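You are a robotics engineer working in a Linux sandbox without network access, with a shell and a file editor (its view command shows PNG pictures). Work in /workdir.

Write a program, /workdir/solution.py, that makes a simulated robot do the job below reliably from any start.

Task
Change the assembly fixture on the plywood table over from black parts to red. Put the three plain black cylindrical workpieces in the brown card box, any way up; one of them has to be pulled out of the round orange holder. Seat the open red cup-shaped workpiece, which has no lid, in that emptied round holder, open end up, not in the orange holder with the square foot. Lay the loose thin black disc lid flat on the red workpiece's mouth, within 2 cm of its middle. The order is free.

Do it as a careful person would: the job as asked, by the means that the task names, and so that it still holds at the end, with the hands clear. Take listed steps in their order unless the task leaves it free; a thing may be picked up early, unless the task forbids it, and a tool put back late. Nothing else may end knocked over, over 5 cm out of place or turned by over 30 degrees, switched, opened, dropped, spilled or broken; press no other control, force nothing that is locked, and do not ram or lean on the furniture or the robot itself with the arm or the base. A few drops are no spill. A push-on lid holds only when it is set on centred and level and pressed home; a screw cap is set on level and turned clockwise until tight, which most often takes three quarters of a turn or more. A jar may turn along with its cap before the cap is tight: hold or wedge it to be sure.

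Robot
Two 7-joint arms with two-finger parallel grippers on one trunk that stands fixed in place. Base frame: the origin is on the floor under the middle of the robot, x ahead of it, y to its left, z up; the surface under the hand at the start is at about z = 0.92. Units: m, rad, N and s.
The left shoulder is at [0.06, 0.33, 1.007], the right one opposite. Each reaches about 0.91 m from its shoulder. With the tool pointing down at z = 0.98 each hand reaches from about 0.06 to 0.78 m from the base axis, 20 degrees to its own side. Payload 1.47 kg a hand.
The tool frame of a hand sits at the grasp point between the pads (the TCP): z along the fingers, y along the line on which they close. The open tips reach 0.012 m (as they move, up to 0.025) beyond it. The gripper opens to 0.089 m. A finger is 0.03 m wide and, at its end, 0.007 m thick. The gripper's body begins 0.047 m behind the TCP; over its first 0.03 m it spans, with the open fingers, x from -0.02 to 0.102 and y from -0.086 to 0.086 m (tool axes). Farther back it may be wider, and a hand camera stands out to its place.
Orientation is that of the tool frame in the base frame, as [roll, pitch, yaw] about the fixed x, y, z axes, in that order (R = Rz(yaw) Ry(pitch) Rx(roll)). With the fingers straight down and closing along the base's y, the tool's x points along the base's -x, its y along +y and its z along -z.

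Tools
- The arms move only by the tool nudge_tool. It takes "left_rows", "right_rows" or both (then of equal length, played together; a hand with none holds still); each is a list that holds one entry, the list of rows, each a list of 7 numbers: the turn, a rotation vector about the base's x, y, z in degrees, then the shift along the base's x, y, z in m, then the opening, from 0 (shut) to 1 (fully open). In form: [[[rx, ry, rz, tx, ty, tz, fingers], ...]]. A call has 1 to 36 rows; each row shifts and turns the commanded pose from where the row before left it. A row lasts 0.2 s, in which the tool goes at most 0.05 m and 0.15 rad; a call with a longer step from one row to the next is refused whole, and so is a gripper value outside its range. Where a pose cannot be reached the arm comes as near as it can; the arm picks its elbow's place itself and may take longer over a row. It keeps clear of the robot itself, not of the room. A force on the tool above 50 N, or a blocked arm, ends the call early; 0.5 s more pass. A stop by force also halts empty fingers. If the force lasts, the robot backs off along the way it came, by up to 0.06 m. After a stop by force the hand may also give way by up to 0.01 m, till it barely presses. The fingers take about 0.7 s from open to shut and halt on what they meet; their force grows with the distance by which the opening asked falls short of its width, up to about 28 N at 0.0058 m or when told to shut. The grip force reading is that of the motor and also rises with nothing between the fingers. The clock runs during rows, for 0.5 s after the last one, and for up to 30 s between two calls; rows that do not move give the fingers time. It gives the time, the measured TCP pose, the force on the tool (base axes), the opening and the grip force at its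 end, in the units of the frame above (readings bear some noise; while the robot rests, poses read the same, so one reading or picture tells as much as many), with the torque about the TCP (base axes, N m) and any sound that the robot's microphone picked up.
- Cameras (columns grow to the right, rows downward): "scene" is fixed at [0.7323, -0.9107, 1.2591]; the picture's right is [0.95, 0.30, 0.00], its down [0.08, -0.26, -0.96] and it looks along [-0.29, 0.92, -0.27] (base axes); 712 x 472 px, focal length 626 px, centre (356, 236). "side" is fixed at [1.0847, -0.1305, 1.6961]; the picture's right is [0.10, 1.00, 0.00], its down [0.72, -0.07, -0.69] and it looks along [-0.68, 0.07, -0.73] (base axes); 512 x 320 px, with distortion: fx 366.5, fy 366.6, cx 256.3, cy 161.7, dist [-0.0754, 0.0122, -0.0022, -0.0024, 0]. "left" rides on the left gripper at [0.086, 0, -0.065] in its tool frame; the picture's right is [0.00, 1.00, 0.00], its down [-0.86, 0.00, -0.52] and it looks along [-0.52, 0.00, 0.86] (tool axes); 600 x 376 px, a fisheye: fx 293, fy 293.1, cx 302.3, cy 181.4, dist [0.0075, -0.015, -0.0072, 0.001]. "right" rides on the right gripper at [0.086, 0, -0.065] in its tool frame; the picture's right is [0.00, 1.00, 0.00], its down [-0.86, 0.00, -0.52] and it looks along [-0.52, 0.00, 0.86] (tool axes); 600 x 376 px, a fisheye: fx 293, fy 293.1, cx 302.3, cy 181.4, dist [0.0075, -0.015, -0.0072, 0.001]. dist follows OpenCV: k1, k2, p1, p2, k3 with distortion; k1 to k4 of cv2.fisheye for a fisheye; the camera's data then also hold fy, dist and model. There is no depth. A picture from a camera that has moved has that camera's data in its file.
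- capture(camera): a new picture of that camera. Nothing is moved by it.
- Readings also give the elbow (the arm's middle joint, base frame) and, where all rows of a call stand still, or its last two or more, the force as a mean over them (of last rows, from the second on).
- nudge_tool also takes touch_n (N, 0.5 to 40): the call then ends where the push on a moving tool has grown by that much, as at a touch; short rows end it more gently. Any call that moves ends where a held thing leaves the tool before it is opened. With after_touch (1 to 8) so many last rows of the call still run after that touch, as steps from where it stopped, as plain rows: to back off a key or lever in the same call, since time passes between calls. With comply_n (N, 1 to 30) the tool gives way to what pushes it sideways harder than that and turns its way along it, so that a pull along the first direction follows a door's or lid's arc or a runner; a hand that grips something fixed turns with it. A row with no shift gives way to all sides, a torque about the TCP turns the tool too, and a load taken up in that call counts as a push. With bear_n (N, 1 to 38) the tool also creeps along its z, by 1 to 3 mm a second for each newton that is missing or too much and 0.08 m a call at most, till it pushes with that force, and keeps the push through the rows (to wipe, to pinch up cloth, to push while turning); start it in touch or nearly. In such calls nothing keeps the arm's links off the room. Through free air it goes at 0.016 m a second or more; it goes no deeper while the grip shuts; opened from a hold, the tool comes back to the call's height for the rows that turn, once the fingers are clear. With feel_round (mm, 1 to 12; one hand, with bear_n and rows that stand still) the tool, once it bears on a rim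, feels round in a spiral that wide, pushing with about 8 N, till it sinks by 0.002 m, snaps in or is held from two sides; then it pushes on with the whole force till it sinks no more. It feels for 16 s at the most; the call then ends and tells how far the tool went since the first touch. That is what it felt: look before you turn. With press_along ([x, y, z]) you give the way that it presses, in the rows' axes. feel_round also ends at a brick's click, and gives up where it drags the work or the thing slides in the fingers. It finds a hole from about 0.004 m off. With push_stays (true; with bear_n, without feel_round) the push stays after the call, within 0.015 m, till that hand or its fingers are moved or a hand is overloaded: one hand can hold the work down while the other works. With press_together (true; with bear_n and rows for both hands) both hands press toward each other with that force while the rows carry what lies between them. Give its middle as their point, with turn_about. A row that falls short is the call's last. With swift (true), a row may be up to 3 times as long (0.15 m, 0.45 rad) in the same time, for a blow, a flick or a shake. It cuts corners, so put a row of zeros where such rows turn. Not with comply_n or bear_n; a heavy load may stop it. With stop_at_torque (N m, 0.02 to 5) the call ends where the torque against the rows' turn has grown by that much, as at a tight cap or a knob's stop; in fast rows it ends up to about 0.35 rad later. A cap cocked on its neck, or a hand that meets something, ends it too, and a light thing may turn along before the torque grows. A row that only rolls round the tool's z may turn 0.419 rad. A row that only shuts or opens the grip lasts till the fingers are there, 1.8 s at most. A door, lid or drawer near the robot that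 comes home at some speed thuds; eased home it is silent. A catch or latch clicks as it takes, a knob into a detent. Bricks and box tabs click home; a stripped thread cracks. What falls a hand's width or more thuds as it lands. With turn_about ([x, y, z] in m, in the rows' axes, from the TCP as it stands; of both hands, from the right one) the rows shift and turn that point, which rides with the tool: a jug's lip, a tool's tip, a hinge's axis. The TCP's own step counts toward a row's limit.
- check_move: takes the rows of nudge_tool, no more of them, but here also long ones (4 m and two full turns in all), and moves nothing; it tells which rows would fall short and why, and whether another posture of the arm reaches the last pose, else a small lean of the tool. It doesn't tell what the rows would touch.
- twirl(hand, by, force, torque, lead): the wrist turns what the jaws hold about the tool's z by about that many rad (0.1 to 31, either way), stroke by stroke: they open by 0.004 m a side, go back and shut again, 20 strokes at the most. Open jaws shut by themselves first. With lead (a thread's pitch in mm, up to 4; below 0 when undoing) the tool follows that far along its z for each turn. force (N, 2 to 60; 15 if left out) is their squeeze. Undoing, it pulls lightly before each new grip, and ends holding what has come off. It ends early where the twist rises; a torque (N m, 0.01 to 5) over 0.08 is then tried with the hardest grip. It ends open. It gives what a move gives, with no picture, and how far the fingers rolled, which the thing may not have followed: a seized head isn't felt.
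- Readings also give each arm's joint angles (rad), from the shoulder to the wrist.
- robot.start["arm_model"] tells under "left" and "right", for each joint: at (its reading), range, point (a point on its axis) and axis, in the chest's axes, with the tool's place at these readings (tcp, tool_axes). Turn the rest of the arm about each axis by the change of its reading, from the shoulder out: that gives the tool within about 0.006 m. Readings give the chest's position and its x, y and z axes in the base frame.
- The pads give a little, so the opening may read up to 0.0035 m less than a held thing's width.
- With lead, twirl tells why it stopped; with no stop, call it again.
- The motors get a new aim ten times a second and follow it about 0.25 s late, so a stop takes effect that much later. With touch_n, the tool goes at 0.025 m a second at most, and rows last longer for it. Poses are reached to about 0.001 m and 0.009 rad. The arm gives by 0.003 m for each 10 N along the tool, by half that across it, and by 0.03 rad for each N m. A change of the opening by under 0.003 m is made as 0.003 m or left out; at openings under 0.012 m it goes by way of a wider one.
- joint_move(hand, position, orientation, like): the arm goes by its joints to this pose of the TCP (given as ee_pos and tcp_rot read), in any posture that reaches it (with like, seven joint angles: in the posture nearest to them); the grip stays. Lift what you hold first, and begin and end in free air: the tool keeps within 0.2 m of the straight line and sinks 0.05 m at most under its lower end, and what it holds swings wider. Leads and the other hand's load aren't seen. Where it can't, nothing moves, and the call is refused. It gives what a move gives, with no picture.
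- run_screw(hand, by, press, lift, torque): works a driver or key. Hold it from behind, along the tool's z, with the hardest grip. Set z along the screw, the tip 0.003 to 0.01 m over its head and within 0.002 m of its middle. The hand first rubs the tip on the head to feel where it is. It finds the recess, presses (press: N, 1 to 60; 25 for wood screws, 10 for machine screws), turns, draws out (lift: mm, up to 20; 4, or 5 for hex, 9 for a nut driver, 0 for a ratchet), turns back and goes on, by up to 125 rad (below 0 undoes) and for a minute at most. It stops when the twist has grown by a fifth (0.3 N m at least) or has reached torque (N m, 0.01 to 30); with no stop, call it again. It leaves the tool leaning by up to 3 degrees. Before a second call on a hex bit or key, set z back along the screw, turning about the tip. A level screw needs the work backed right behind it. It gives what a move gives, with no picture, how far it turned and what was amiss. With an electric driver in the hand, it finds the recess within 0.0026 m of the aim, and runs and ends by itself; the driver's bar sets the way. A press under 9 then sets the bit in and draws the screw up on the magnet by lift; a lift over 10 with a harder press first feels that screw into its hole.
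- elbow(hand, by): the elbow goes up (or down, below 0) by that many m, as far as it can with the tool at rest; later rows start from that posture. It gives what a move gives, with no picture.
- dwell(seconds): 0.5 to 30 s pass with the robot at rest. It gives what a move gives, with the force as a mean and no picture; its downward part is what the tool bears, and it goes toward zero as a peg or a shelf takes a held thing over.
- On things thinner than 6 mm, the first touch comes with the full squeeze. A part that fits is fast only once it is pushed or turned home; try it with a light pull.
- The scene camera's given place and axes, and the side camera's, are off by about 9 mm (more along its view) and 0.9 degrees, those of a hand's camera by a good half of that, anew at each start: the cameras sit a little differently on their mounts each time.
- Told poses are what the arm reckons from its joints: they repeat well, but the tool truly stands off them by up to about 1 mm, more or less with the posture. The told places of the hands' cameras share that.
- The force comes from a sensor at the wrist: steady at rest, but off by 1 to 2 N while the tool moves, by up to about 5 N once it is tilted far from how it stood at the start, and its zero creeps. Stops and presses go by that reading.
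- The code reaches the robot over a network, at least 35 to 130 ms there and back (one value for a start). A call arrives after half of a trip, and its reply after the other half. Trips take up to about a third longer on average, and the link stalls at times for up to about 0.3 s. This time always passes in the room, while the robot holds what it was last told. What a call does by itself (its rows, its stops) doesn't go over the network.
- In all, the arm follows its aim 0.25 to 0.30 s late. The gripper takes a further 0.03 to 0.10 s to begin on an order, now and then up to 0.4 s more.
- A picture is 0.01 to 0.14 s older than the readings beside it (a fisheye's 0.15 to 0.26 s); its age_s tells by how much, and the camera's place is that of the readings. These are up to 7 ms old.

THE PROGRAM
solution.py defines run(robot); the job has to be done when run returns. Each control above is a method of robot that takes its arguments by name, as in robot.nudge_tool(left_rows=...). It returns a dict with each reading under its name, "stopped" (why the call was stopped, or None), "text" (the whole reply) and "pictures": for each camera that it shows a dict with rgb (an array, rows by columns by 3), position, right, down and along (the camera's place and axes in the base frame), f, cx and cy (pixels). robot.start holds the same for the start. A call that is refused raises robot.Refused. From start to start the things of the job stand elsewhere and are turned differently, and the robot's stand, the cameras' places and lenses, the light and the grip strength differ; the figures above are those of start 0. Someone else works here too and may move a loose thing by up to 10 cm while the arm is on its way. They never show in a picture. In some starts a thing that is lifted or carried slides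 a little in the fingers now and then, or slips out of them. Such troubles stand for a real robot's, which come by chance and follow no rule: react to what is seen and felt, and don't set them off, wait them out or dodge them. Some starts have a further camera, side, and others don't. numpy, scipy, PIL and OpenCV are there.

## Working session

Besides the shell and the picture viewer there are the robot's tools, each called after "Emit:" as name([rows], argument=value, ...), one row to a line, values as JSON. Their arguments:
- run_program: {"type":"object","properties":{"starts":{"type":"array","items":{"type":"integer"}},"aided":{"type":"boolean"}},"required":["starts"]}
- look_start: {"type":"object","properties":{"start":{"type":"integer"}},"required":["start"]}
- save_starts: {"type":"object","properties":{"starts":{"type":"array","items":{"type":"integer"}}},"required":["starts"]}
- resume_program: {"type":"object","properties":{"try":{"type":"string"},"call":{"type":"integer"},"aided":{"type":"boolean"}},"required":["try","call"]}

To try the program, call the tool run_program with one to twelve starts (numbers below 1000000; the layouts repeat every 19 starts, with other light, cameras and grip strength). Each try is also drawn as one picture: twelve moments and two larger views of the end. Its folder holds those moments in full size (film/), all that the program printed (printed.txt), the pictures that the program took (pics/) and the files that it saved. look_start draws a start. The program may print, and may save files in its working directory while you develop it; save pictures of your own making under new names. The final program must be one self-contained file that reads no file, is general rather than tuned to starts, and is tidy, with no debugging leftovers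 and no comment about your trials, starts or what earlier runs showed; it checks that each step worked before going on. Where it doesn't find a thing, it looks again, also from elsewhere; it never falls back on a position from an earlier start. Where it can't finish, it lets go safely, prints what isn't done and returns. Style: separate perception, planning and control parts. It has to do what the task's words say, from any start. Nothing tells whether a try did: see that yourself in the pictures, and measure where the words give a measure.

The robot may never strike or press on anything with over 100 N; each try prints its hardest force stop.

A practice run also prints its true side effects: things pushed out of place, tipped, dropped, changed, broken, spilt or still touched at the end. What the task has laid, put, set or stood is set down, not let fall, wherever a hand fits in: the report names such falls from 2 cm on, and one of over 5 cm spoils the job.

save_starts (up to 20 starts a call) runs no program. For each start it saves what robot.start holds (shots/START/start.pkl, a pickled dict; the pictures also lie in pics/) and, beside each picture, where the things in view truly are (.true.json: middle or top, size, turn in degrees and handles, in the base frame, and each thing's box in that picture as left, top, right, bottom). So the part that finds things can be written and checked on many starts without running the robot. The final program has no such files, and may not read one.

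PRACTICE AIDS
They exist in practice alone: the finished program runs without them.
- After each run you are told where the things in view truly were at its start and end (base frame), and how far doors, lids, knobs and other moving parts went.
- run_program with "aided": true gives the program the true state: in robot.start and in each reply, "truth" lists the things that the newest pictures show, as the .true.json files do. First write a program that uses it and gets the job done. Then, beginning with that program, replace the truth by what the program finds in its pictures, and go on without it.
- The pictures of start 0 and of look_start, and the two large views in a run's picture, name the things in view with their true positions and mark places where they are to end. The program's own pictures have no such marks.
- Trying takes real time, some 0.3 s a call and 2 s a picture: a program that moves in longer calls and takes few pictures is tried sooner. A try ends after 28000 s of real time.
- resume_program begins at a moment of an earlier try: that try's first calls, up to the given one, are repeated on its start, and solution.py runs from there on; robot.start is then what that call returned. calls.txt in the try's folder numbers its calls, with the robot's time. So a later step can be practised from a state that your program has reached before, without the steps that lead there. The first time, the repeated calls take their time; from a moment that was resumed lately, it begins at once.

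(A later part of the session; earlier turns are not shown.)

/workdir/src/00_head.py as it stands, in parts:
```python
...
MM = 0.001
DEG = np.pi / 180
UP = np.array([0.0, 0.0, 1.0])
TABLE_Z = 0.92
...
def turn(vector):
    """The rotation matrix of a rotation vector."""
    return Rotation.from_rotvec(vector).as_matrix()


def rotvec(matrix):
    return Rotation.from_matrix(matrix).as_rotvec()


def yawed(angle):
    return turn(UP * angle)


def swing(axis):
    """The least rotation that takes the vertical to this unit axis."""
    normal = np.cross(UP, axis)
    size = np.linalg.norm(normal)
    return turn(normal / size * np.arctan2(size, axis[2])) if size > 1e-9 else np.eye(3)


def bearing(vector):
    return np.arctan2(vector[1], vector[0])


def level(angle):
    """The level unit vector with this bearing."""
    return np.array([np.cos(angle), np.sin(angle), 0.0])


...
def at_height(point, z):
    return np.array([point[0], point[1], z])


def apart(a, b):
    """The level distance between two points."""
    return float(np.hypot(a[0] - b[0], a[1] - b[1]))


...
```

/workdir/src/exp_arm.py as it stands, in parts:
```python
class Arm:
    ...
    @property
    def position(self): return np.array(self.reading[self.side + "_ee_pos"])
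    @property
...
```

View /workdir/my/m.png

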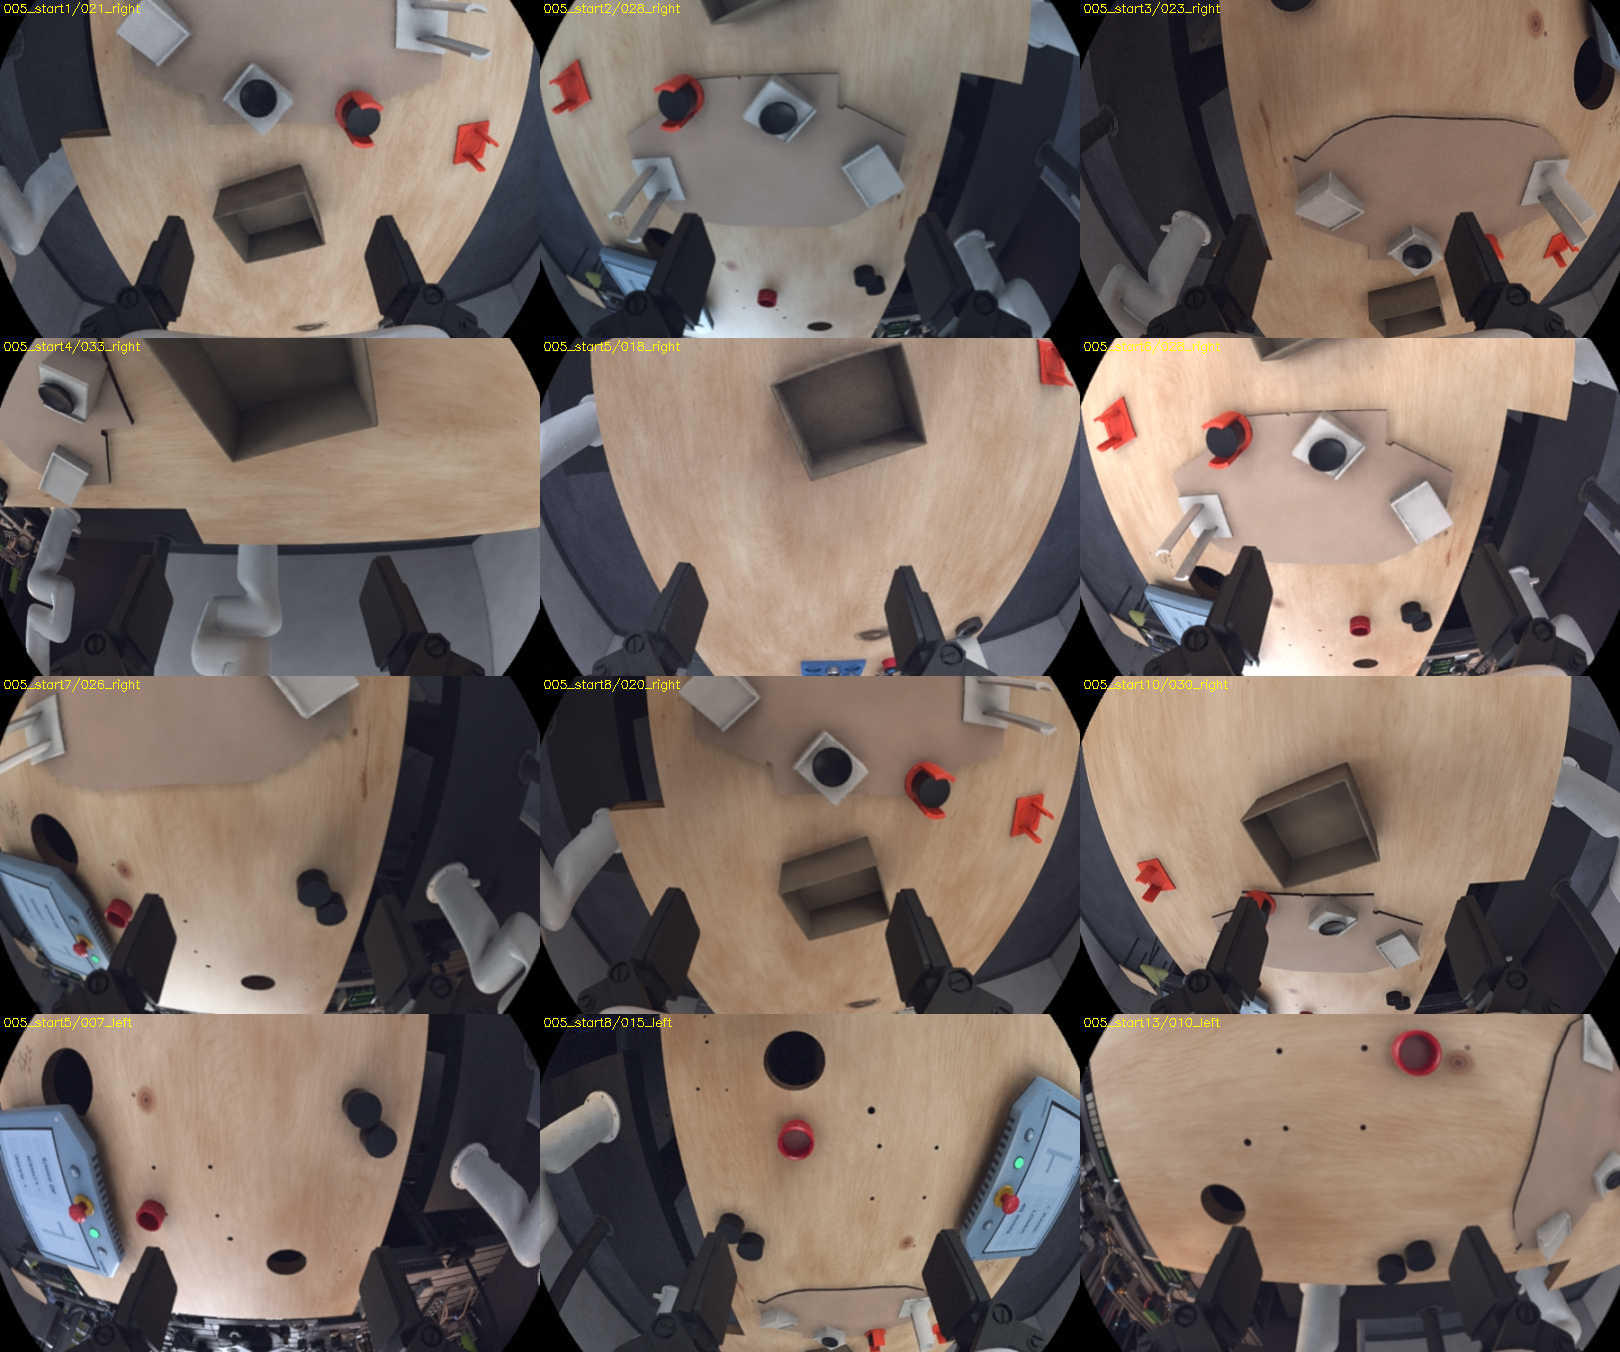

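```bash
cd /workdir && cat > src/10_perception.py <<'E'

# ---------------------------------------------------------------------------- the parts and the hand

RADIUS = 20 * MM            # of the workpieces and the lid
PIECE_HEIGHT = 25 * MM
MOUTH_RADIUS = 15 * MM
LID_EDGE = 2.4 * MM         # thickness of the lid's brim
LID_BOSS = 3.5 * MM         # the boss under the brim
HOLDER_FLOOR = 6 * MM       # heights over the holder's foot
HOLDER_TOP = 46 * MM
BOX_HALF = np.array([60, 50, 30]) * MM
BOX_WALL = 3 * MM
FINGER_HALF_WIDTH = 15 * MM


def tip_reach(gap):
    """How far the fingertips stand beyond the TCP at this opening."""
    return float(np.interp(gap / MM, [0, 18, 39, 49, 58, 71, 89],
                           [24.3, 25.0, 24.0, 22.7, 21.3, 18.2, 12.2])) * MM


def lathe(profile, first=0, last=360, count=41):
    """Corners of a solid turned from (radius, height) pairs in mm, between two angles in degrees."""
    angles = np.linspace(first, last, count) * DEG
    return np.vstack([np.c_[r * np.cos(angles), r * np.sin(angles), np.full(count, z)]
                      for r, z in profile]) * MM


def cuboid(xs, ys, zs):
    return np.array(list(itertools.product(xs, ys, zs)))


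@dataclass(frozen=True, eq=False)
class Shape:
    """A kind of thing: its convex solids, and the colour that sets it off from the table."""
    name: str
    solids: tuple
    colour: str


DRUM = lathe([(19.3, -12.5), (20, -11.8), (20, 11.8), (19.3, 12.5)])
PIECE = Shape("black workpiece", (DRUM,), "black")
CUP = Shape("red workpiece", (DRUM,), "red")
LID = Shape("lid", (lathe([(19.6, -1.2), (20, -0.6), (20, 0.4), (19.3, 1.2)]),), "black")
BOX = Shape("box", (cuboid(*np.c_[-BOX_HALF, BOX_HALF]),), "brown")
HOLDER = Shape("round holder", (lathe([(26, 0), (26, 4)]),) + tuple(
    lathe([(20.5, 4), (25.2, 4), (20.5, 45.5), (25.2, 45.5)], side + first, side + first + 15.5, 3)
    for side in (90, 270) for first in (-31, -15.5, 0, 15.5)), "orange")


@dataclass(eq=False)
class Thing:
    """A shape at a pose. The score is the share of its outline that the pictures bear out."""
    shape: Shape
    centre: np.ndarray
    frame: np.ndarray
    score: float = 0.0

    @property
    def axis(self):
        return self.frame[:, 2]

    @property
    def tilt(self):
        return float(np.arccos(min(1.0, abs(self.axis[2]))))

    @property
    def yaw(self):
        return bearing(self.frame[:, 0])

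    def solids(self):
        return [solid @ self.frame.T + self.centre for solid in self.shape.solids]


def finger_solids(gap):
    """Convex solids round both fingers and their links, in the tool frame."""
    tip, half = tip_reach(gap), gap / 2
    solids = []
    for side in (-1, 1):
        solids.append(cuboid((-0.017, 0.017), side * (half + np.array([-0.0005, 0.016])), (tip - 0.05, tip + 0.001)))
        solids.append(cuboid((-0.017, 0.017), side * (half + np.array([-0.004, 0.05])), (tip - 0.08, tip - 0.035)))
    return solids


# ---------------------------------------------------------------------------- perception

class Mount:
    """How a hand's camera truly sits, as a shift and a turn from its told pose, in its own axes."""

    def __init__(self):
        self.offset = np.zeros(6)


class View:
    """One picture of a hand's fisheye camera, with the pose of the hand that took it."""

    def __init__(self, picture, mount, tool_position, tool_axes, gap):
        self.rgb = np.asarray(picture["rgb"], np.float32)
        self.mount = mount
        self.told_position = np.array(picture["position"], float)
        self.told_frame = turn(rotvec(np.array([picture["right"], picture["down"], picture["along"]]).T))
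        self.focal = np.array([picture["f"], picture.get("fy", picture["f"])])
        self.middle = np.array([picture["cx"], picture["cy"]])
        self.lens = np.array(picture["dist"], float)
        self.fingers = [solid @ tool_axes.T + tool_position for solid in finger_solids(gap)]
        self.update()

    def update(self):
        """Takes over the mount's newest calibration."""
        self.position, self.frame = self.pose(self.mount.offset)
        height, width = self.rgb.shape[:2]
        clear = np.zeros((height, width), np.uint8)
        cv2.circle(clear, tuple(self.middle.astype(int)), int(0.98 * self.focal[0]), 1, -1)
        clear[:2] = clear[-18:] = clear[:, :2] = clear[:, -2:] = 0
        for solid in self.fingers:
            cv2.fillConvexPoly(clear, cv2.convexHull(self.project(solid).round().astype(np.int32)), 0)
        self.clear = clear.astype(np.float32)
        red, green, blue = self.rgb[::4, ::4][clear[::4, ::4] > 0].T
        warm = (red > 1.04 * blue) & (green > 0.6 * red) & (green >= np.percentile(green, 50))
        self.light = float(np.median(green[warm])) if warm.sum() > 50 else 128.0

    def pose(self, offset):
        return self.told_position + self.told_frame @ offset[:3], self.told_frame @ turn(offset[3:6])

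    def local(self, points):
        return (points - self.position) @ self.frame

    def project(self, points):
        local = self.local(points)
        off_axis = np.hypot(local[..., 0], local[..., 1]) + 1e-12
        angle = np.minimum(np.arctan2(off_axis, local[..., 2]), 1.4)
        bent = angle * np.polyval(np.r_[self.lens[::-1], 1], angle ** 2)
        return local[..., :2] * (bent / off_axis)[..., None] * self.focal + self.middle

    def sight_lines(self, pixels):
        """Unit vectors through these pixels, in the camera's axes."""
        flat = (pixels - self.middle) / self.focal
        bent = np.linalg.norm(flat, axis=1) + 1e-12
        angle = bent
        for _ in range(8):
            angle = bent / np.polyval(np.r_[self.lens[::-1], 1], angle ** 2)
        return np.c_[flat * (np.sin(angle) / bent)[:, None], np.cos(angle)]

    def contrast(self, colour):
        """A picture that falls across the outline of a thing of this colour; 1 is the table's brightness."""
        if colour in ("red", "orange"):
            return (self.rgb[..., 0] - self.rgb[..., 1]) / self.light
        return -self.rgb[..., :2].mean(axis=2) / self.light

    def likeness(self, colour):
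        """For each pixel, from 0 to 1, how well it has this colour."""
        red, green, blue = np.moveaxis(cv2.GaussianBlur(self.rgb, (0, 0), 0.8), 2, 0) + 4
        shade, redness = green / self.light, (red - green) / (red + green)
        if colour == "black":
            return ramp(shade, 0.62, 0.42) * ramp(redness, 0.22, 0.12)
        if colour == "brown":
            return ramp(shade, 0.85, 0.65) * ramp(redness, 0.25, 0.17)
        if colour == "table":
            return ramp(shade, 0.45, 0.6) * ramp(redness, 0.28, 0.22) * ramp((red - blue) / red, 0.0, 0.04)
        return ramp(redness, 0.22, 0.34)


def ramp(values, zero, one):
    return np.clip((values - zero) / (one - zero), 0, 1).astype(np.float32)


def sample(image, pixels, how=cv2.INTER_LINEAR):
    pixels = np.asarray(pixels, np.float32)
    if pixels.ndim == 2:
        return sample(image, pixels[None], how)[0]
    return cv2.remap(image, pixels[..., 0], pixels[..., 1], how)


def plane_grid(low, high, cell, z):
    xs, ys = np.meshgrid(np.arange(low[0], high[0], cell), np.arange(low[1], high[1], cell))
    return np.dstack([xs, ys, np.full(xs.shape, z)])


def wood_grain(view, grid):
    """The picture laid on the table's plane: its fine grain, and where there is nothing but grain."""
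    pixels = view.project(grid)
    shade = np.log(sample(view.rgb[..., 1:].mean(axis=2), pixels, cv2.INTER_CUBIC).clip(0) + 5)
    grain = cv2.GaussianBlur(shade, (0, 0), 1.0) - cv2.GaussianBlur(shade, (0, 0), 4.0)
    near = np.linalg.norm(grid - view.position, axis=2) < 0.42
    bare = (sample(view.likeness("table") * view.clear, pixels) > 0.5) & (abs(grain) < 0.07) & near
    return grain, cv2.erode(bare.astype(np.uint8), np.ones((37, 37))) > 0


def grain_shift(patch, window):
    """Where the patch lies in the window, from its middle, in cells; None without a sharp match."""
    match = cv2.matchTemplate(window, patch, cv2.TM_CCOEFF_NORMED)
    row, column = np.unravel_index(match.argmax(), match.shape)
    if match[row, column] < 0.55 or min(row, column) == 0 or max(row, column) == len(match) - 1:
        return None
    m = match[row - 1:row + 2, column - 1:column + 2].astype(float)
    slope = np.array([m[1, 2] - m[1, 0], m[2, 1] - m[0, 1]]) / 2
    skew = (m[0, 2] + m[2, 0] - m[0, 0] - m[2, 2]) / 4
    bend = np.array([[2 * m[1, 1] - m[1, 2] - m[1, 0], skew], [skew, 2 * m[1, 1] - m[2, 1] - m[0, 1]]])
    if np.linalg.eigvalsh(bend)[0] < 0.01:
        return None
    return np.linalg.solve(bend, slope) + np.array([column, row]) - len(match) // 2


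def grain_matches(views, grid, cell, span):
    """Pairs of views with the sight lines in which both see the same spots of grain."""
    grains = [wood_grain(view, grid) for view in views]
    half, edge = 16, 16 + span
    pairs = []
    for a, b in itertools.combinations(range(len(views)), 2):
        shared = (grains[a][1] & grains[b][1])[edge:-edge:24, edge:-edge:24]
        spots = []
        for row, column in np.argwhere(shared) * 24 + edge:
            shift = grain_shift(grains[a][0][row - half:row + half + 1, column - half:column + half + 1],
                                grains[b][0][row - edge:row + edge + 1, column - edge:column + edge + 1])
            if shift is not None:
                spots.append((grid[row, column], grid[row, column] + np.r_[shift * cell, 0]))
        if spots:
            pairs.append([(views[k], views[k].sight_lines(views[k].project(points)))
                          for k, points in zip((a, b), np.swapaxes(spots, 0, 1))])
    return pairs


def calibrate(views):
    """Finds the camera's mount at which the table's grain lines up in these views. True if it does."""
    mount, cell = views[0].mount, 0.8 * MM
    places = np.array([view.position[:2] for view in views])
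    grid = plane_grid(places.min(axis=0) - 0.17, places.max(axis=0) + 0.17, cell, TABLE_Z)
    spread = np.r_[np.full(3, 5 * MM), np.full(3, 0.5 * DEG)]

    def on_table(view, lines, offset):
        position, frame = view.pose(offset)
        lines = lines @ frame.T
        return (position + lines * (TABLE_Z - position[2]) / lines[:, 2:])[:, :2]

    def misses(offset):
        gaps = [(on_table(*a, offset) - on_table(*b, offset)).ravel() / MM for a, b in pairs]
        return np.concatenate(gaps + [0.3 * offset / spread])

    for span, scale in ((36, 6.0), (10, 1.0), (3, 0.3)):
        pairs = grain_matches(views, grid, cell, span)
        if sum(len(a[1]) for a, _ in pairs) < 25:
            return False
        mount.offset = least_squares(misses, mount.offset, loss="cauchy", f_scale=scale, x_scale=spread).x
        for view in views:
            view.update()
    return np.median(abs(misses(mount.offset))) < 0.7


def outline(view, thing, covers=()):
    """Points on the thing's outline in this view, with their pixels and outward normals."""
    solids = thing.solids()
    hulls = []
    for solid in solids + [solid for cover in covers for solid in cover.solids()]:
        local = view.local(solid)
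        flat = (local[:, :2] / np.maximum(local[:, 2:], 0.02) * view.focal).astype(np.float32)
        order = cv2.convexHull(flat, returnPoints=False)[:, 0]
        hulls.append((solid[order], flat[order]))
    points, ways = [], []
    for k, (corners, flat) in enumerate(hulls[:len(solids)]):
        sides = np.roll(flat, -1, axis=0) - flat
        lengths = np.linalg.norm(sides, axis=1) + 1e-9
        ends = np.r_[0, np.cumsum(lengths)]
        marks = np.arange(1.0, ends[-1], max(2.0, ends[-1] / 250))
        side = np.searchsorted(ends, marks) - 1
        share = ((marks - ends[side]) / lengths[side])[:, None]
        beside = flat[side] + sides[side] * share + 1.5 * sides[side][:, ::-1] * (1, -1) / lengths[side, None]
        free = np.ones(len(marks), bool)
        for _, other in hulls[:k] + hulls[k + 1:]:
            edges, reach = np.roll(other, -1, axis=0) - other, beside[:, None] - other
            free &= (edges[:, 0] * reach[..., 1] - edges[:, 1] * reach[..., 0] < 0).any(axis=1)
        way = (np.roll(corners, -1, axis=0) - corners)[side]
        points.append((corners[side] + way * share)[free])
        ways.append(way[free])
    points, ways = np.vstack(points), np.vstack(ways)
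    if len(points) == 0:
        return points, np.zeros((0, 2)), np.zeros((0, 2))
    pixels = view.project(points)
    along = view.project(points + 1e-4 * ways / np.linalg.norm(ways, axis=1)[:, None]) - pixels
    normals = along[:, ::-1] * (1, -1) / (np.linalg.norm(along, axis=1)[:, None] + 1e-12)
    seen = sample(view.clear, pixels + 2 * normals) > 0.99
    return points[seen], pixels[seen], normals[seen]


def edge_offsets(image, pixels, normals, span):
    """How far along each normal the picture falls most steeply; NaN where it has no edge."""
    steps = np.arange(-span - 2, span + 2.01, 0.25)
    profiles = sample(image, pixels[:, None] + normals[:, None] * steps[:, None], cv2.INTER_CUBIC)
    falls = -4 * gaussian_filter1d(profiles, 2.5, axis=1, order=1)
    best = falls[:, 8:-8].argmax(axis=1) + 8
    before, peak, after = (falls[np.arange(len(best)), best + k] for k in (-1, 0, 1))
    offsets = steps[best] + 0.125 * (before - after) / np.minimum(before - 2 * peak + after, -1e-9)
    return np.where((peak > 0.025) & (peak >= before) & (peak >= after), offsets, np.nan)


def fit(thing, views, slack, axes=np.eye(3), covers=(), spans=(8, 6, 4, 3, 2, 2)):
    """Moves the thing till its outline lies on the edges in the views.

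    slack holds how far its pose may be off: three shifts along the given axes and three turns about them.
    """
    slack = np.asarray(slack, float)
    free = slack > 0
    images = [view.contrast(thing.shape.colour) for view in views]
    moved = np.zeros(free.sum())
    thing = replace(thing, score=0.0)
    for span in spans:
        rates, offsets = [], []
        for view, image in zip(views, images):
            points, pixels, normals = outline(view, thing, covers)
            if len(points) < 10:
                continue
            motions = [np.broadcast_to(axis, points.shape) for axis in axes.T]
            motions += [np.cross(axis, points - thing.centre) for axis in axes.T]
            shifted = view.project(points + 1e-5 * np.array(motions)[free])
            rates.append((((shifted - pixels) * normals).sum(axis=2) * 1e5).T)
            offsets.append(edge_offsets(image, pixels, normals, span))
        if not rates:
            return replace(thing, score=0.0)
        rates, offsets = np.vstack(rates) * slack[free], np.concatenate(offsets)
        found = np.isfinite(offsets)
        rates, offsets, step = rates[found], offsets[found], np.zeros(len(moved))
        for _ in range(6):
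            weights = 0.3 / (1 + ((offsets - rates @ step) / (span / 4)) ** 2)
            step = np.linalg.solve(rates.T @ (rates * weights[:, None]) + np.eye(len(step)),
                                   rates.T @ (weights * offsets) - moved)
        moved += step
        change = np.zeros(6)
        change[free] = step * slack[free]
        thing = Thing(thing.shape, thing.centre + axes @ change[:3], turn(axes @ change[3:]) @ thing.frame,
                      float((abs(offsets - rates @ step) < 0.9).sum() / len(found)))
    return thing


def sees(view, point, margin=RADIUS, reach=0.45):
    """Whether the view shows this point and its surroundings, from near enough."""
    around = point + margin * np.array([[0, 0, 0], [1, 0, 0], [-1, 0, 0], [0, 1, 0], [0, -1, 0]])
    return np.linalg.norm(point - view.position) < reach and sample(view.clear, view.project(around)).mean() > 0.7


def blobs(views, colour, low, high, heights, inner, outer, least):
    """Places where the views agree on a patch of this colour that fills the inner radius but not the outer."""
    cell = inner / 7
    size = np.arange(-int(outer / cell) - 2, int(outer / cell) + 3) * cell
    radii = np.hypot(*np.meshgrid(size, size))
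    disc, ring = radii < inner, abs(radii - outer) < 1.5 * cell
    kernel = (disc / disc.sum() - ring / ring.sum()).astype(np.float32)
    maps = [np.dstack([view.likeness(colour) * view.clear, view.clear]) for view in views]
    peaks = []
    for z in heights:
        grid = plane_grid(low, high, cell, z)
        total = np.zeros(grid.shape[:2] + (2,), np.float32)
        for view, layers in zip(views, maps):
            nearness = np.exp(-(np.linalg.norm(grid - view.position, axis=2) / 0.25) ** 2).astype(np.float32)
            total += sample(layers, view.project(grid)) * nearness[..., None]
        rating = cv2.filter2D(total[..., 0] / (total[..., 1] + 0.003), -1, kernel)
        tops = (rating > least) & (rating == cv2.dilate(rating, np.ones((7, 7))))
        peaks += [(rating[row, column], grid[row, column]) for row, column in np.argwhere(tops)]
    places = []
    for _, place in sorted(peaks, key=lambda peak: -peak[0]):
        if all(apart(place, other) > 1.5 * inner for other in places):
            places.append(place)
    return places


def best_of(things):
    return max(things, key=lambda thing: thing.score)


def nearest_views(views, point, margin=RADIUS, count=4):
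    showing = [view for view in views if sees(view, point, margin)]
    return sorted(showing, key=lambda view: np.linalg.norm(view.position - point))[:count]


def fit_workpiece(shape, place, views):
    """The workpiece at this place, standing or else lying on its side."""
    standing = Thing(shape, at_height(place, TABLE_Z + PIECE_HEIGHT / 2), np.eye(3))
    standing = fit(standing, views, (0.01, 0.01, 0.003, 0, 0, 0))
    if standing.score > 0.75:
        return standing
    tries = [fit(Thing(shape, place, np.eye(3)), views, (0.01, 0.01, 0.01, 0.2, 0.2, 0))]
    tries += [fit(Thing(shape, at_height(place, TABLE_Z + RADIUS), swing(level(yaw))), views,
                  (0.01, 0.01, 0.004, 0, 0, 0.5)) for yaw in np.arange(0, 180, 45) * DEG]
    other = best_of(tries)
    return other if other.score > standing.score + 0.08 else standing


def fit_lid(place, views):
    return fit(Thing(LID, place, np.eye(3)), views, (0.01, 0.01, 0.01, 0.3, 0.3, 0), spans=(9, 8, 6, 4, 3, 2, 2))


def find_parts(views, low, high):
    """The black workpieces, red workpieces and lids that the views show between two corners of the table."""
    heights = TABLE_Z + np.array([4, 13, 24, 35, 46]) * MM
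    found = []
    for colour in ("black", "red"):
        for place in blobs(views, colour, low, high, heights, 16 * MM, 28 * MM, 0.4):
            near = nearest_views(views, place)
            if near and colour == "black":
                found.append(best_of([fit_workpiece(PIECE, place, near), fit_lid(place, near)]))
            elif near:
                found.append(fit_workpiece(CUP, place, near))
    parts = []
    for thing in sorted(found, key=lambda thing: -thing.score):
        plausible = thing.score > 0.5 and -0.004 < thing.centre[2] - TABLE_Z < 0.06
        if plausible and all(np.linalg.norm(thing.centre - other.centre) > 0.012 for other in parts):
            parts.append(thing)
    return parts


def seated(shape, holder):
    """A workpiece as it stands in the holder."""
    return Thing(shape, holder.centre + UP * (HOLDER_FLOOR + PIECE_HEIGHT / 2), np.eye(3))


def fit_holder(holder, views, filled, spans=(8, 6, 4, 3, 2, 2)):
    for some in (spans[:-2], spans[-2:]):
        covers = [seated(PIECE, holder)] if filled else []
        holder = fit(holder, views, (0.01, 0.01, 0.004, 0, 0, 0.4), covers=covers, spans=some)
    return holder


def find_holder(views, low, high):
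    """The orange holder with the round foot, or None."""
    found = []
    for place in blobs(views, "orange", low, high, [TABLE_Z + 0.015], 27 * MM, 48 * MM, 0.2):
        near = nearest_views(views, place, 0.03)
        tries = [fit_holder(Thing(HOLDER, at_height(place, TABLE_Z + 0.004), yawed(yaw)), near, True)
                 for yaw in np.arange(0, 180, 30) * DEG]
        found += [holder for holder in tries if holder.score > 0.55]
    return best_of(found) if found else None


def fit_box(box, views, spans=(12, 9, 6, 4, 3, 2)):
    return fit(box, views, (0.02, 0.02, 0, 0, 0, 0.3), spans=spans)


def find_box(views, low, high):
    """The card box, or None."""
    found = []
    for place in blobs(views, "brown", low, high, [TABLE_Z + BOX_HALF[2]], 48 * MM, 82 * MM, 0.45):
        near = nearest_views(views, place, 0.04)
        tries = [fit_box(Thing(BOX, place, yawed(yaw)), near) for yaw in np.arange(0, 180, 22.5) * DEG]
        found += [box for box in tries if box.score > 0.5]
    return best_of(found) if found else None

E
cat > dev.py <<'E'
import json,glob,cv2,numpy as np,time,os
src=''.join(open(f).read() for f in ['src/00_head.py','src/10_perception.py'])
exec(compile(src,'core','exec'))
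np.set_printoptions(precision=2,suppress=True,linewidth=200)
def load(path):
    d=json.load(open(path.replace('.png','.json'))); d['rgb']=cv2.imread(path)[:,:,::-1].copy(); return d
CAM=np.array([[0,1,0],[-0.856,0,-0.517],[-0.517,0,0.856]]).T; CAM=turn(rotvec(CAM))
def mkview(path,mount,gap=0.089):
    d=load(path); Rc=np.array([d['right'],d['down'],d['along']]).T; Rt=Rc@CAM.T
    return View(d,mount,np.array(d['position'])-Rt@np.array([0.086,0,-0.065]),Rt,gap)
def truth(s):
    seen={}
    for f in glob.glob(f'shots/{s%19}/pics/*.true.json'):
        for t in json.load(open(f))['things']: seen[(t['name'],tuple(t.get('centre',t.get('top'))))]=t
    return seen
def draw(v,things,scale=1,crop=None):
    im=cv2.resize(v.rgb[...,::-1].astype(np.uint8),None,fx=scale,fy=scale,interpolation=cv2.INTER_CUBIC)
    cs,_=cv2.findContours(cv2.resize(v.clear,None,fx=scale,fy=scale).astype(np.uint8),cv2.RETR_LIST,cv2.CHAIN_APPROX_NONE); cv2.drawContours(im,cs,-1,(255,128,0),1)
    for t in things:
        for p in outline(v,t)[1]:
            q=((p+0.5)*scale).astype(int)
            im[q[1],q[0]]=(0,255,0)
    if crop: im=im[crop[1]*scale:crop[3]*scale,crop[0]*scale:crop[2]*scale]
    return im
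E
cat > t3.py <<'E'
from dev import *
import sys,pickle
for s in map(int,sys.argv[1:]):
    views=[];t0=time.time()
    for side in('left','right'):
        m=Mount(); vs=[mkview(f,m) for f in sorted(glob.glob(f'runs/005_start{s}/pics/*_{side}.png'))[1:]]
        ok=calibrate(vs); views+=vs
        print(s,side,ok,m.offset[:3]/MM,m.offset[3:]/DEG,'light',[int(v.light) for v in vs],'%.1fs'%(time.time()-t0))
    lo,hi=(0.25,-0.6),(0.95,0.6)
    th=find_parts(views,lo,hi);t1=time.time()-t0; th+=[find_holder(views,lo,hi),find_box(views,lo,hi)]
    T=truth(s)
    for t in th:
        if t is None: print('   NONE'); continue
        k=min([k for k in T if 'ramp' not in k[0] and 'board' not in k[0]],key=lambda k:np.linalg.norm(np.array(k[1])-t.centre))
        print('   ',t.shape.name,'%.2f'%t.score,k[0],(t.centre-k[1])/MM,'tilt %.1f dir %.1f yaw %.1f'%(t.tilt/DEG,bearing(t.axis)/DEG,t.yaw/DEG))
    print('   %.1f %.1f'%(t1,time.time()-t0))
E
python3 t3.py 1 2 6
```

```text
1 left True [-1.53  2.6   0.23] [ 0.39 -0.25  0.64] light [154, 151, 144, 153, 152] 2.1s
1 right True [-3.7  -3.5  -9.86] [-0.42 -0.01 -0.15] light [173, 162, 147, 139, 149, 165, 147] 5.0s
    red workpiece 0.94 workpiece [1.43 0.98 0.87] tilt 0.0 dir 0.0 yaw 0.0
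    lid 0.93 workpiece lid [-0.27 -0.64  0.9 ] tilt 15.4 dir 140.2 yaw 1.1
    black workpiece 0.87 workpiece [ 0.75  0.49 -1.87] tilt 0.0 dir 0.0 yaw 0.0
    black workpiece 0.85 workpiece [ 0.08  0.41 -2.16] tilt 0.0 dir 0.0 yaw 0.0
    lid 0.78 workpiece [-74.28 278.18  12.3 ] tilt 6.6 dir 118.3 yaw 0.2
    lid 0.71 workpiece [187.56 276.87  23.65] tilt 15.3 dir 105.3 yaw 3.2
    lid 0.69 workpiece [121.61 275.71   9.53] tilt 19.2 dir 94.7 yaw 1.8
    black workpiece 0.62 workpiece [ 1.3  -0.47 -1.55] tilt 0.0 dir 0.0 yaw 0.0
    lid 0.53 workpiece [ 70.6  271.32   6.37] tilt 24.0 dir 80.1 yaw 0.9
    lid 0.51 workpiece [ 79.03 237.06  29.26] tilt 25.0 dir 82.9 yaw 0.5
    lid 0.51 workpiece [-21.7  280.33  17.54] tilt 16.3 dir -72.7 yaw 2.7
    round holder 0.91 round holder [ 0.7  -0.62 -5.33] tilt 0.0 dir 0.0 yaw -3.2
    box 0.67 card box [-0.01 -0.03  0.  ] tilt 0.0 dir 0.0 yaw 21.0
   13.2 15.8
2 left True [2.19 2.23 3.72] [-0.04 -0.48  0.27] light [160, 143, 134, 147, 141] 2.0s
2 right True [0.24 0.75 2.18] [-0.26  0.63 -0.  ] light [149, 140, 135, 121, 139, 144, 145] 4.8s
    lid 0.98 workpiece lid [0.06 0.44 1.33] tilt 19.0 dir 140.4 yaw 1.3
    red workpiece 0.97 workpiece [0.41 1.28 0.68] tilt 0.0 dir 0.0 yaw 0.0
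    black workpiece 0.87 workpiece [-0.21  0.78 -1.33] tilt 0.0 dir 0.0 yaw 0.0
    black workpiece 0.86 workpiece [ 0.04  0.75 -1.53] tilt 0.0 dir 0.0 yaw 0.0
    lid 0.67 workpiece [-33.51 323.98  36.23] tilt 21.8 dir 92.5 yaw 1.0
    lid 0.66 workpiece [-53.94 355.8    9.79] tilt 21.0 dir 100.5 yaw -0.6
    lid 0.61 card box [-254.25 -274.08   17.31] tilt 9.3 dir 115.1 yaw 0.3
    lid 0.58 card box [-279.76 -289.71    6.2 ] tilt 10.1 dir 103.7 yaw 0.4
    lid 0.57 workpiece [-21.48 341.98  33.9 ] tilt 14.0 dir 27.3 yaw -0.5
    lid 0.56 workpiece [ -9.1  355.79  10.15] tilt 19.1 dir 93.4 yaw 1.1
    round holder 0.91 round holder [ 1.45  0.6  -5.2 ] tilt 0.0 dir 0.0 yaw -3.0
   NONE
   12.2 14.9
6 left True [-1.91  6.15  5.95] [-0.48  0.4   0.27] light [180, 165, 174, 167, 170] 1.7s
6 right True [-7.26  1.89  1.62] [-0.56 -0.03  0.08] light [188, 200, 183, 169, 193, 195, 178] 4.4s
    lid 0.99 workpiece lid [0.62 1.02 2.11] tilt 17.4 dir 139.4 yaw 1.1
    red workpiece 0.94 workpiece [0.8  2.11 1.21] tilt 0.0 dir 0.0 yaw 0.0
    black workpiece 0.87 workpiece [ 0.64  1.83 -0.92] tilt 0.0 dir 0.0 yaw 0.0
    black workpiece 0.86 workpiece [ 1.04  1.61 -0.86] tilt 0.0 dir 0.0 yaw 0.0
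    lid 0.69 workpiece [ 86.4  396.47  10.  ] tilt 18.3 dir 91.1 yaw 1.4
    lid 0.69 workpiece [ 62.64 395.99  10.3 ] tilt 18.7 dir 96.1 yaw 0.6
    lid 0.64 workpiece [ 76.06 365.91  35.37] tilt 21.0 dir 92.7 yaw 1.6
    lid 0.64 workpiece [ 45.85 366.08  35.26] tilt 21.6 dir 94.1 yaw 1.1
    black workpiece 0.63 workpiece [ 3.7   0.75 -2.1 ] tilt 0.0 dir 0.0 yaw 0.0
    red workpiece 0.61 workpiece [180.88 -20.99  -3.33] tilt 90.0 dir 101.2 yaw 11.2
    lid 0.60 workpiece [-21.4  343.87  33.15] tilt 10.7 dir 34.8 yaw -1.0
    lid 0.60 card box [-251.82 -290.63   18.2 ] tilt 10.3 dir 115.6 yaw 0.5
    lid 0.59 workpiece [-143.58  334.34   32.31] tilt 11.6 dir -143.0 yaw -0.1
    lid 0.57 workpiece [ 19.29 402.38  12.98] tilt 5.8 dir 102.6 yaw 0.2
    lid 0.57 workpiece [128.31 397.14  33.5 ] tilt 19.7 dir 121.5 yaw 2.0
    round holder 0.89 round holder [ 2.24  1.08 -4.92] tilt 0.0 dir 0.0 yaw -2.9
   NONE
   12.5 15.0
```

```bash
cd /workdir && cat > t4.py <<'E'
from dev import *
ims=[]
for s in (2,6):
    m=Mount(); vs=[mkview(f,m) for f in sorted(glob.glob(f'runs/005_start{s}/pics/*_right.png'))[1:]]
    calibrate(vs)
    print(blobs(vs, "brown", (0.25,-0.6),(0.95,0.6), [TABLE_Z + BOX_HALF[2]], 48 * MM, 82 * MM, 0.3))
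    b=Thing(BOX,np.array([0.595,-0.312,0.95]),yawed(21*DEG)); near=nearest_views(vs,b.centre,0.04)
    print([round(fit_box(b,[v]).score,2) for v in near])
    row=[]
    for v in near[:4]:
        c=v.project(b.centre).astype(int); x0=max(0,c[0]-100);y0=max(0,min(176,c[1]-100))
        row.append(draw(v,[b],2,(x0,y0,x0+200,y0+200)))
    while len(row)<4: row.append(row[0]*0)
    ims.append(np.hstack(row))
cv2.imwrite('my/m.png',np.vstack(ims))
E
python3 t4.py
```

```text
[array([0.78, 0.12, 0.95]), array([ 0.57, -0.33,  0.95]), array([0.35, 0.41, 0.95]), array([ 0.25, -0.48,  0.95]), array([ 0.35, -0.15,  0.95]), array([0.34, 0.11, 0.95]), array([ 0.25, -0.28,  0.95]), array([0.44, 0.16, 0.95]), array([0.9 , 0.11, 0.95]), array([0.5 , 0.35, 0.95])]
[0.79, 0.77, 0.94]
[array([0.78, 0.12, 0.95]), array([ 0.57, -0.32,  0.95]), array([0.34, 0.4 , 0.95]), array([ 0.25, -0.48,  0.95]), array([0.76, 0.21, 0.95]), array([ 0.35, -0.15,  0.95]), array([ 0.25, -0.28,  0.95]), array([0.34, 0.11, 0.95]), array([0.51, 0.36, 0.95]), array([ 0.56, -0.15,  0.95])]
[0.85, 0.94, 0.96]
```

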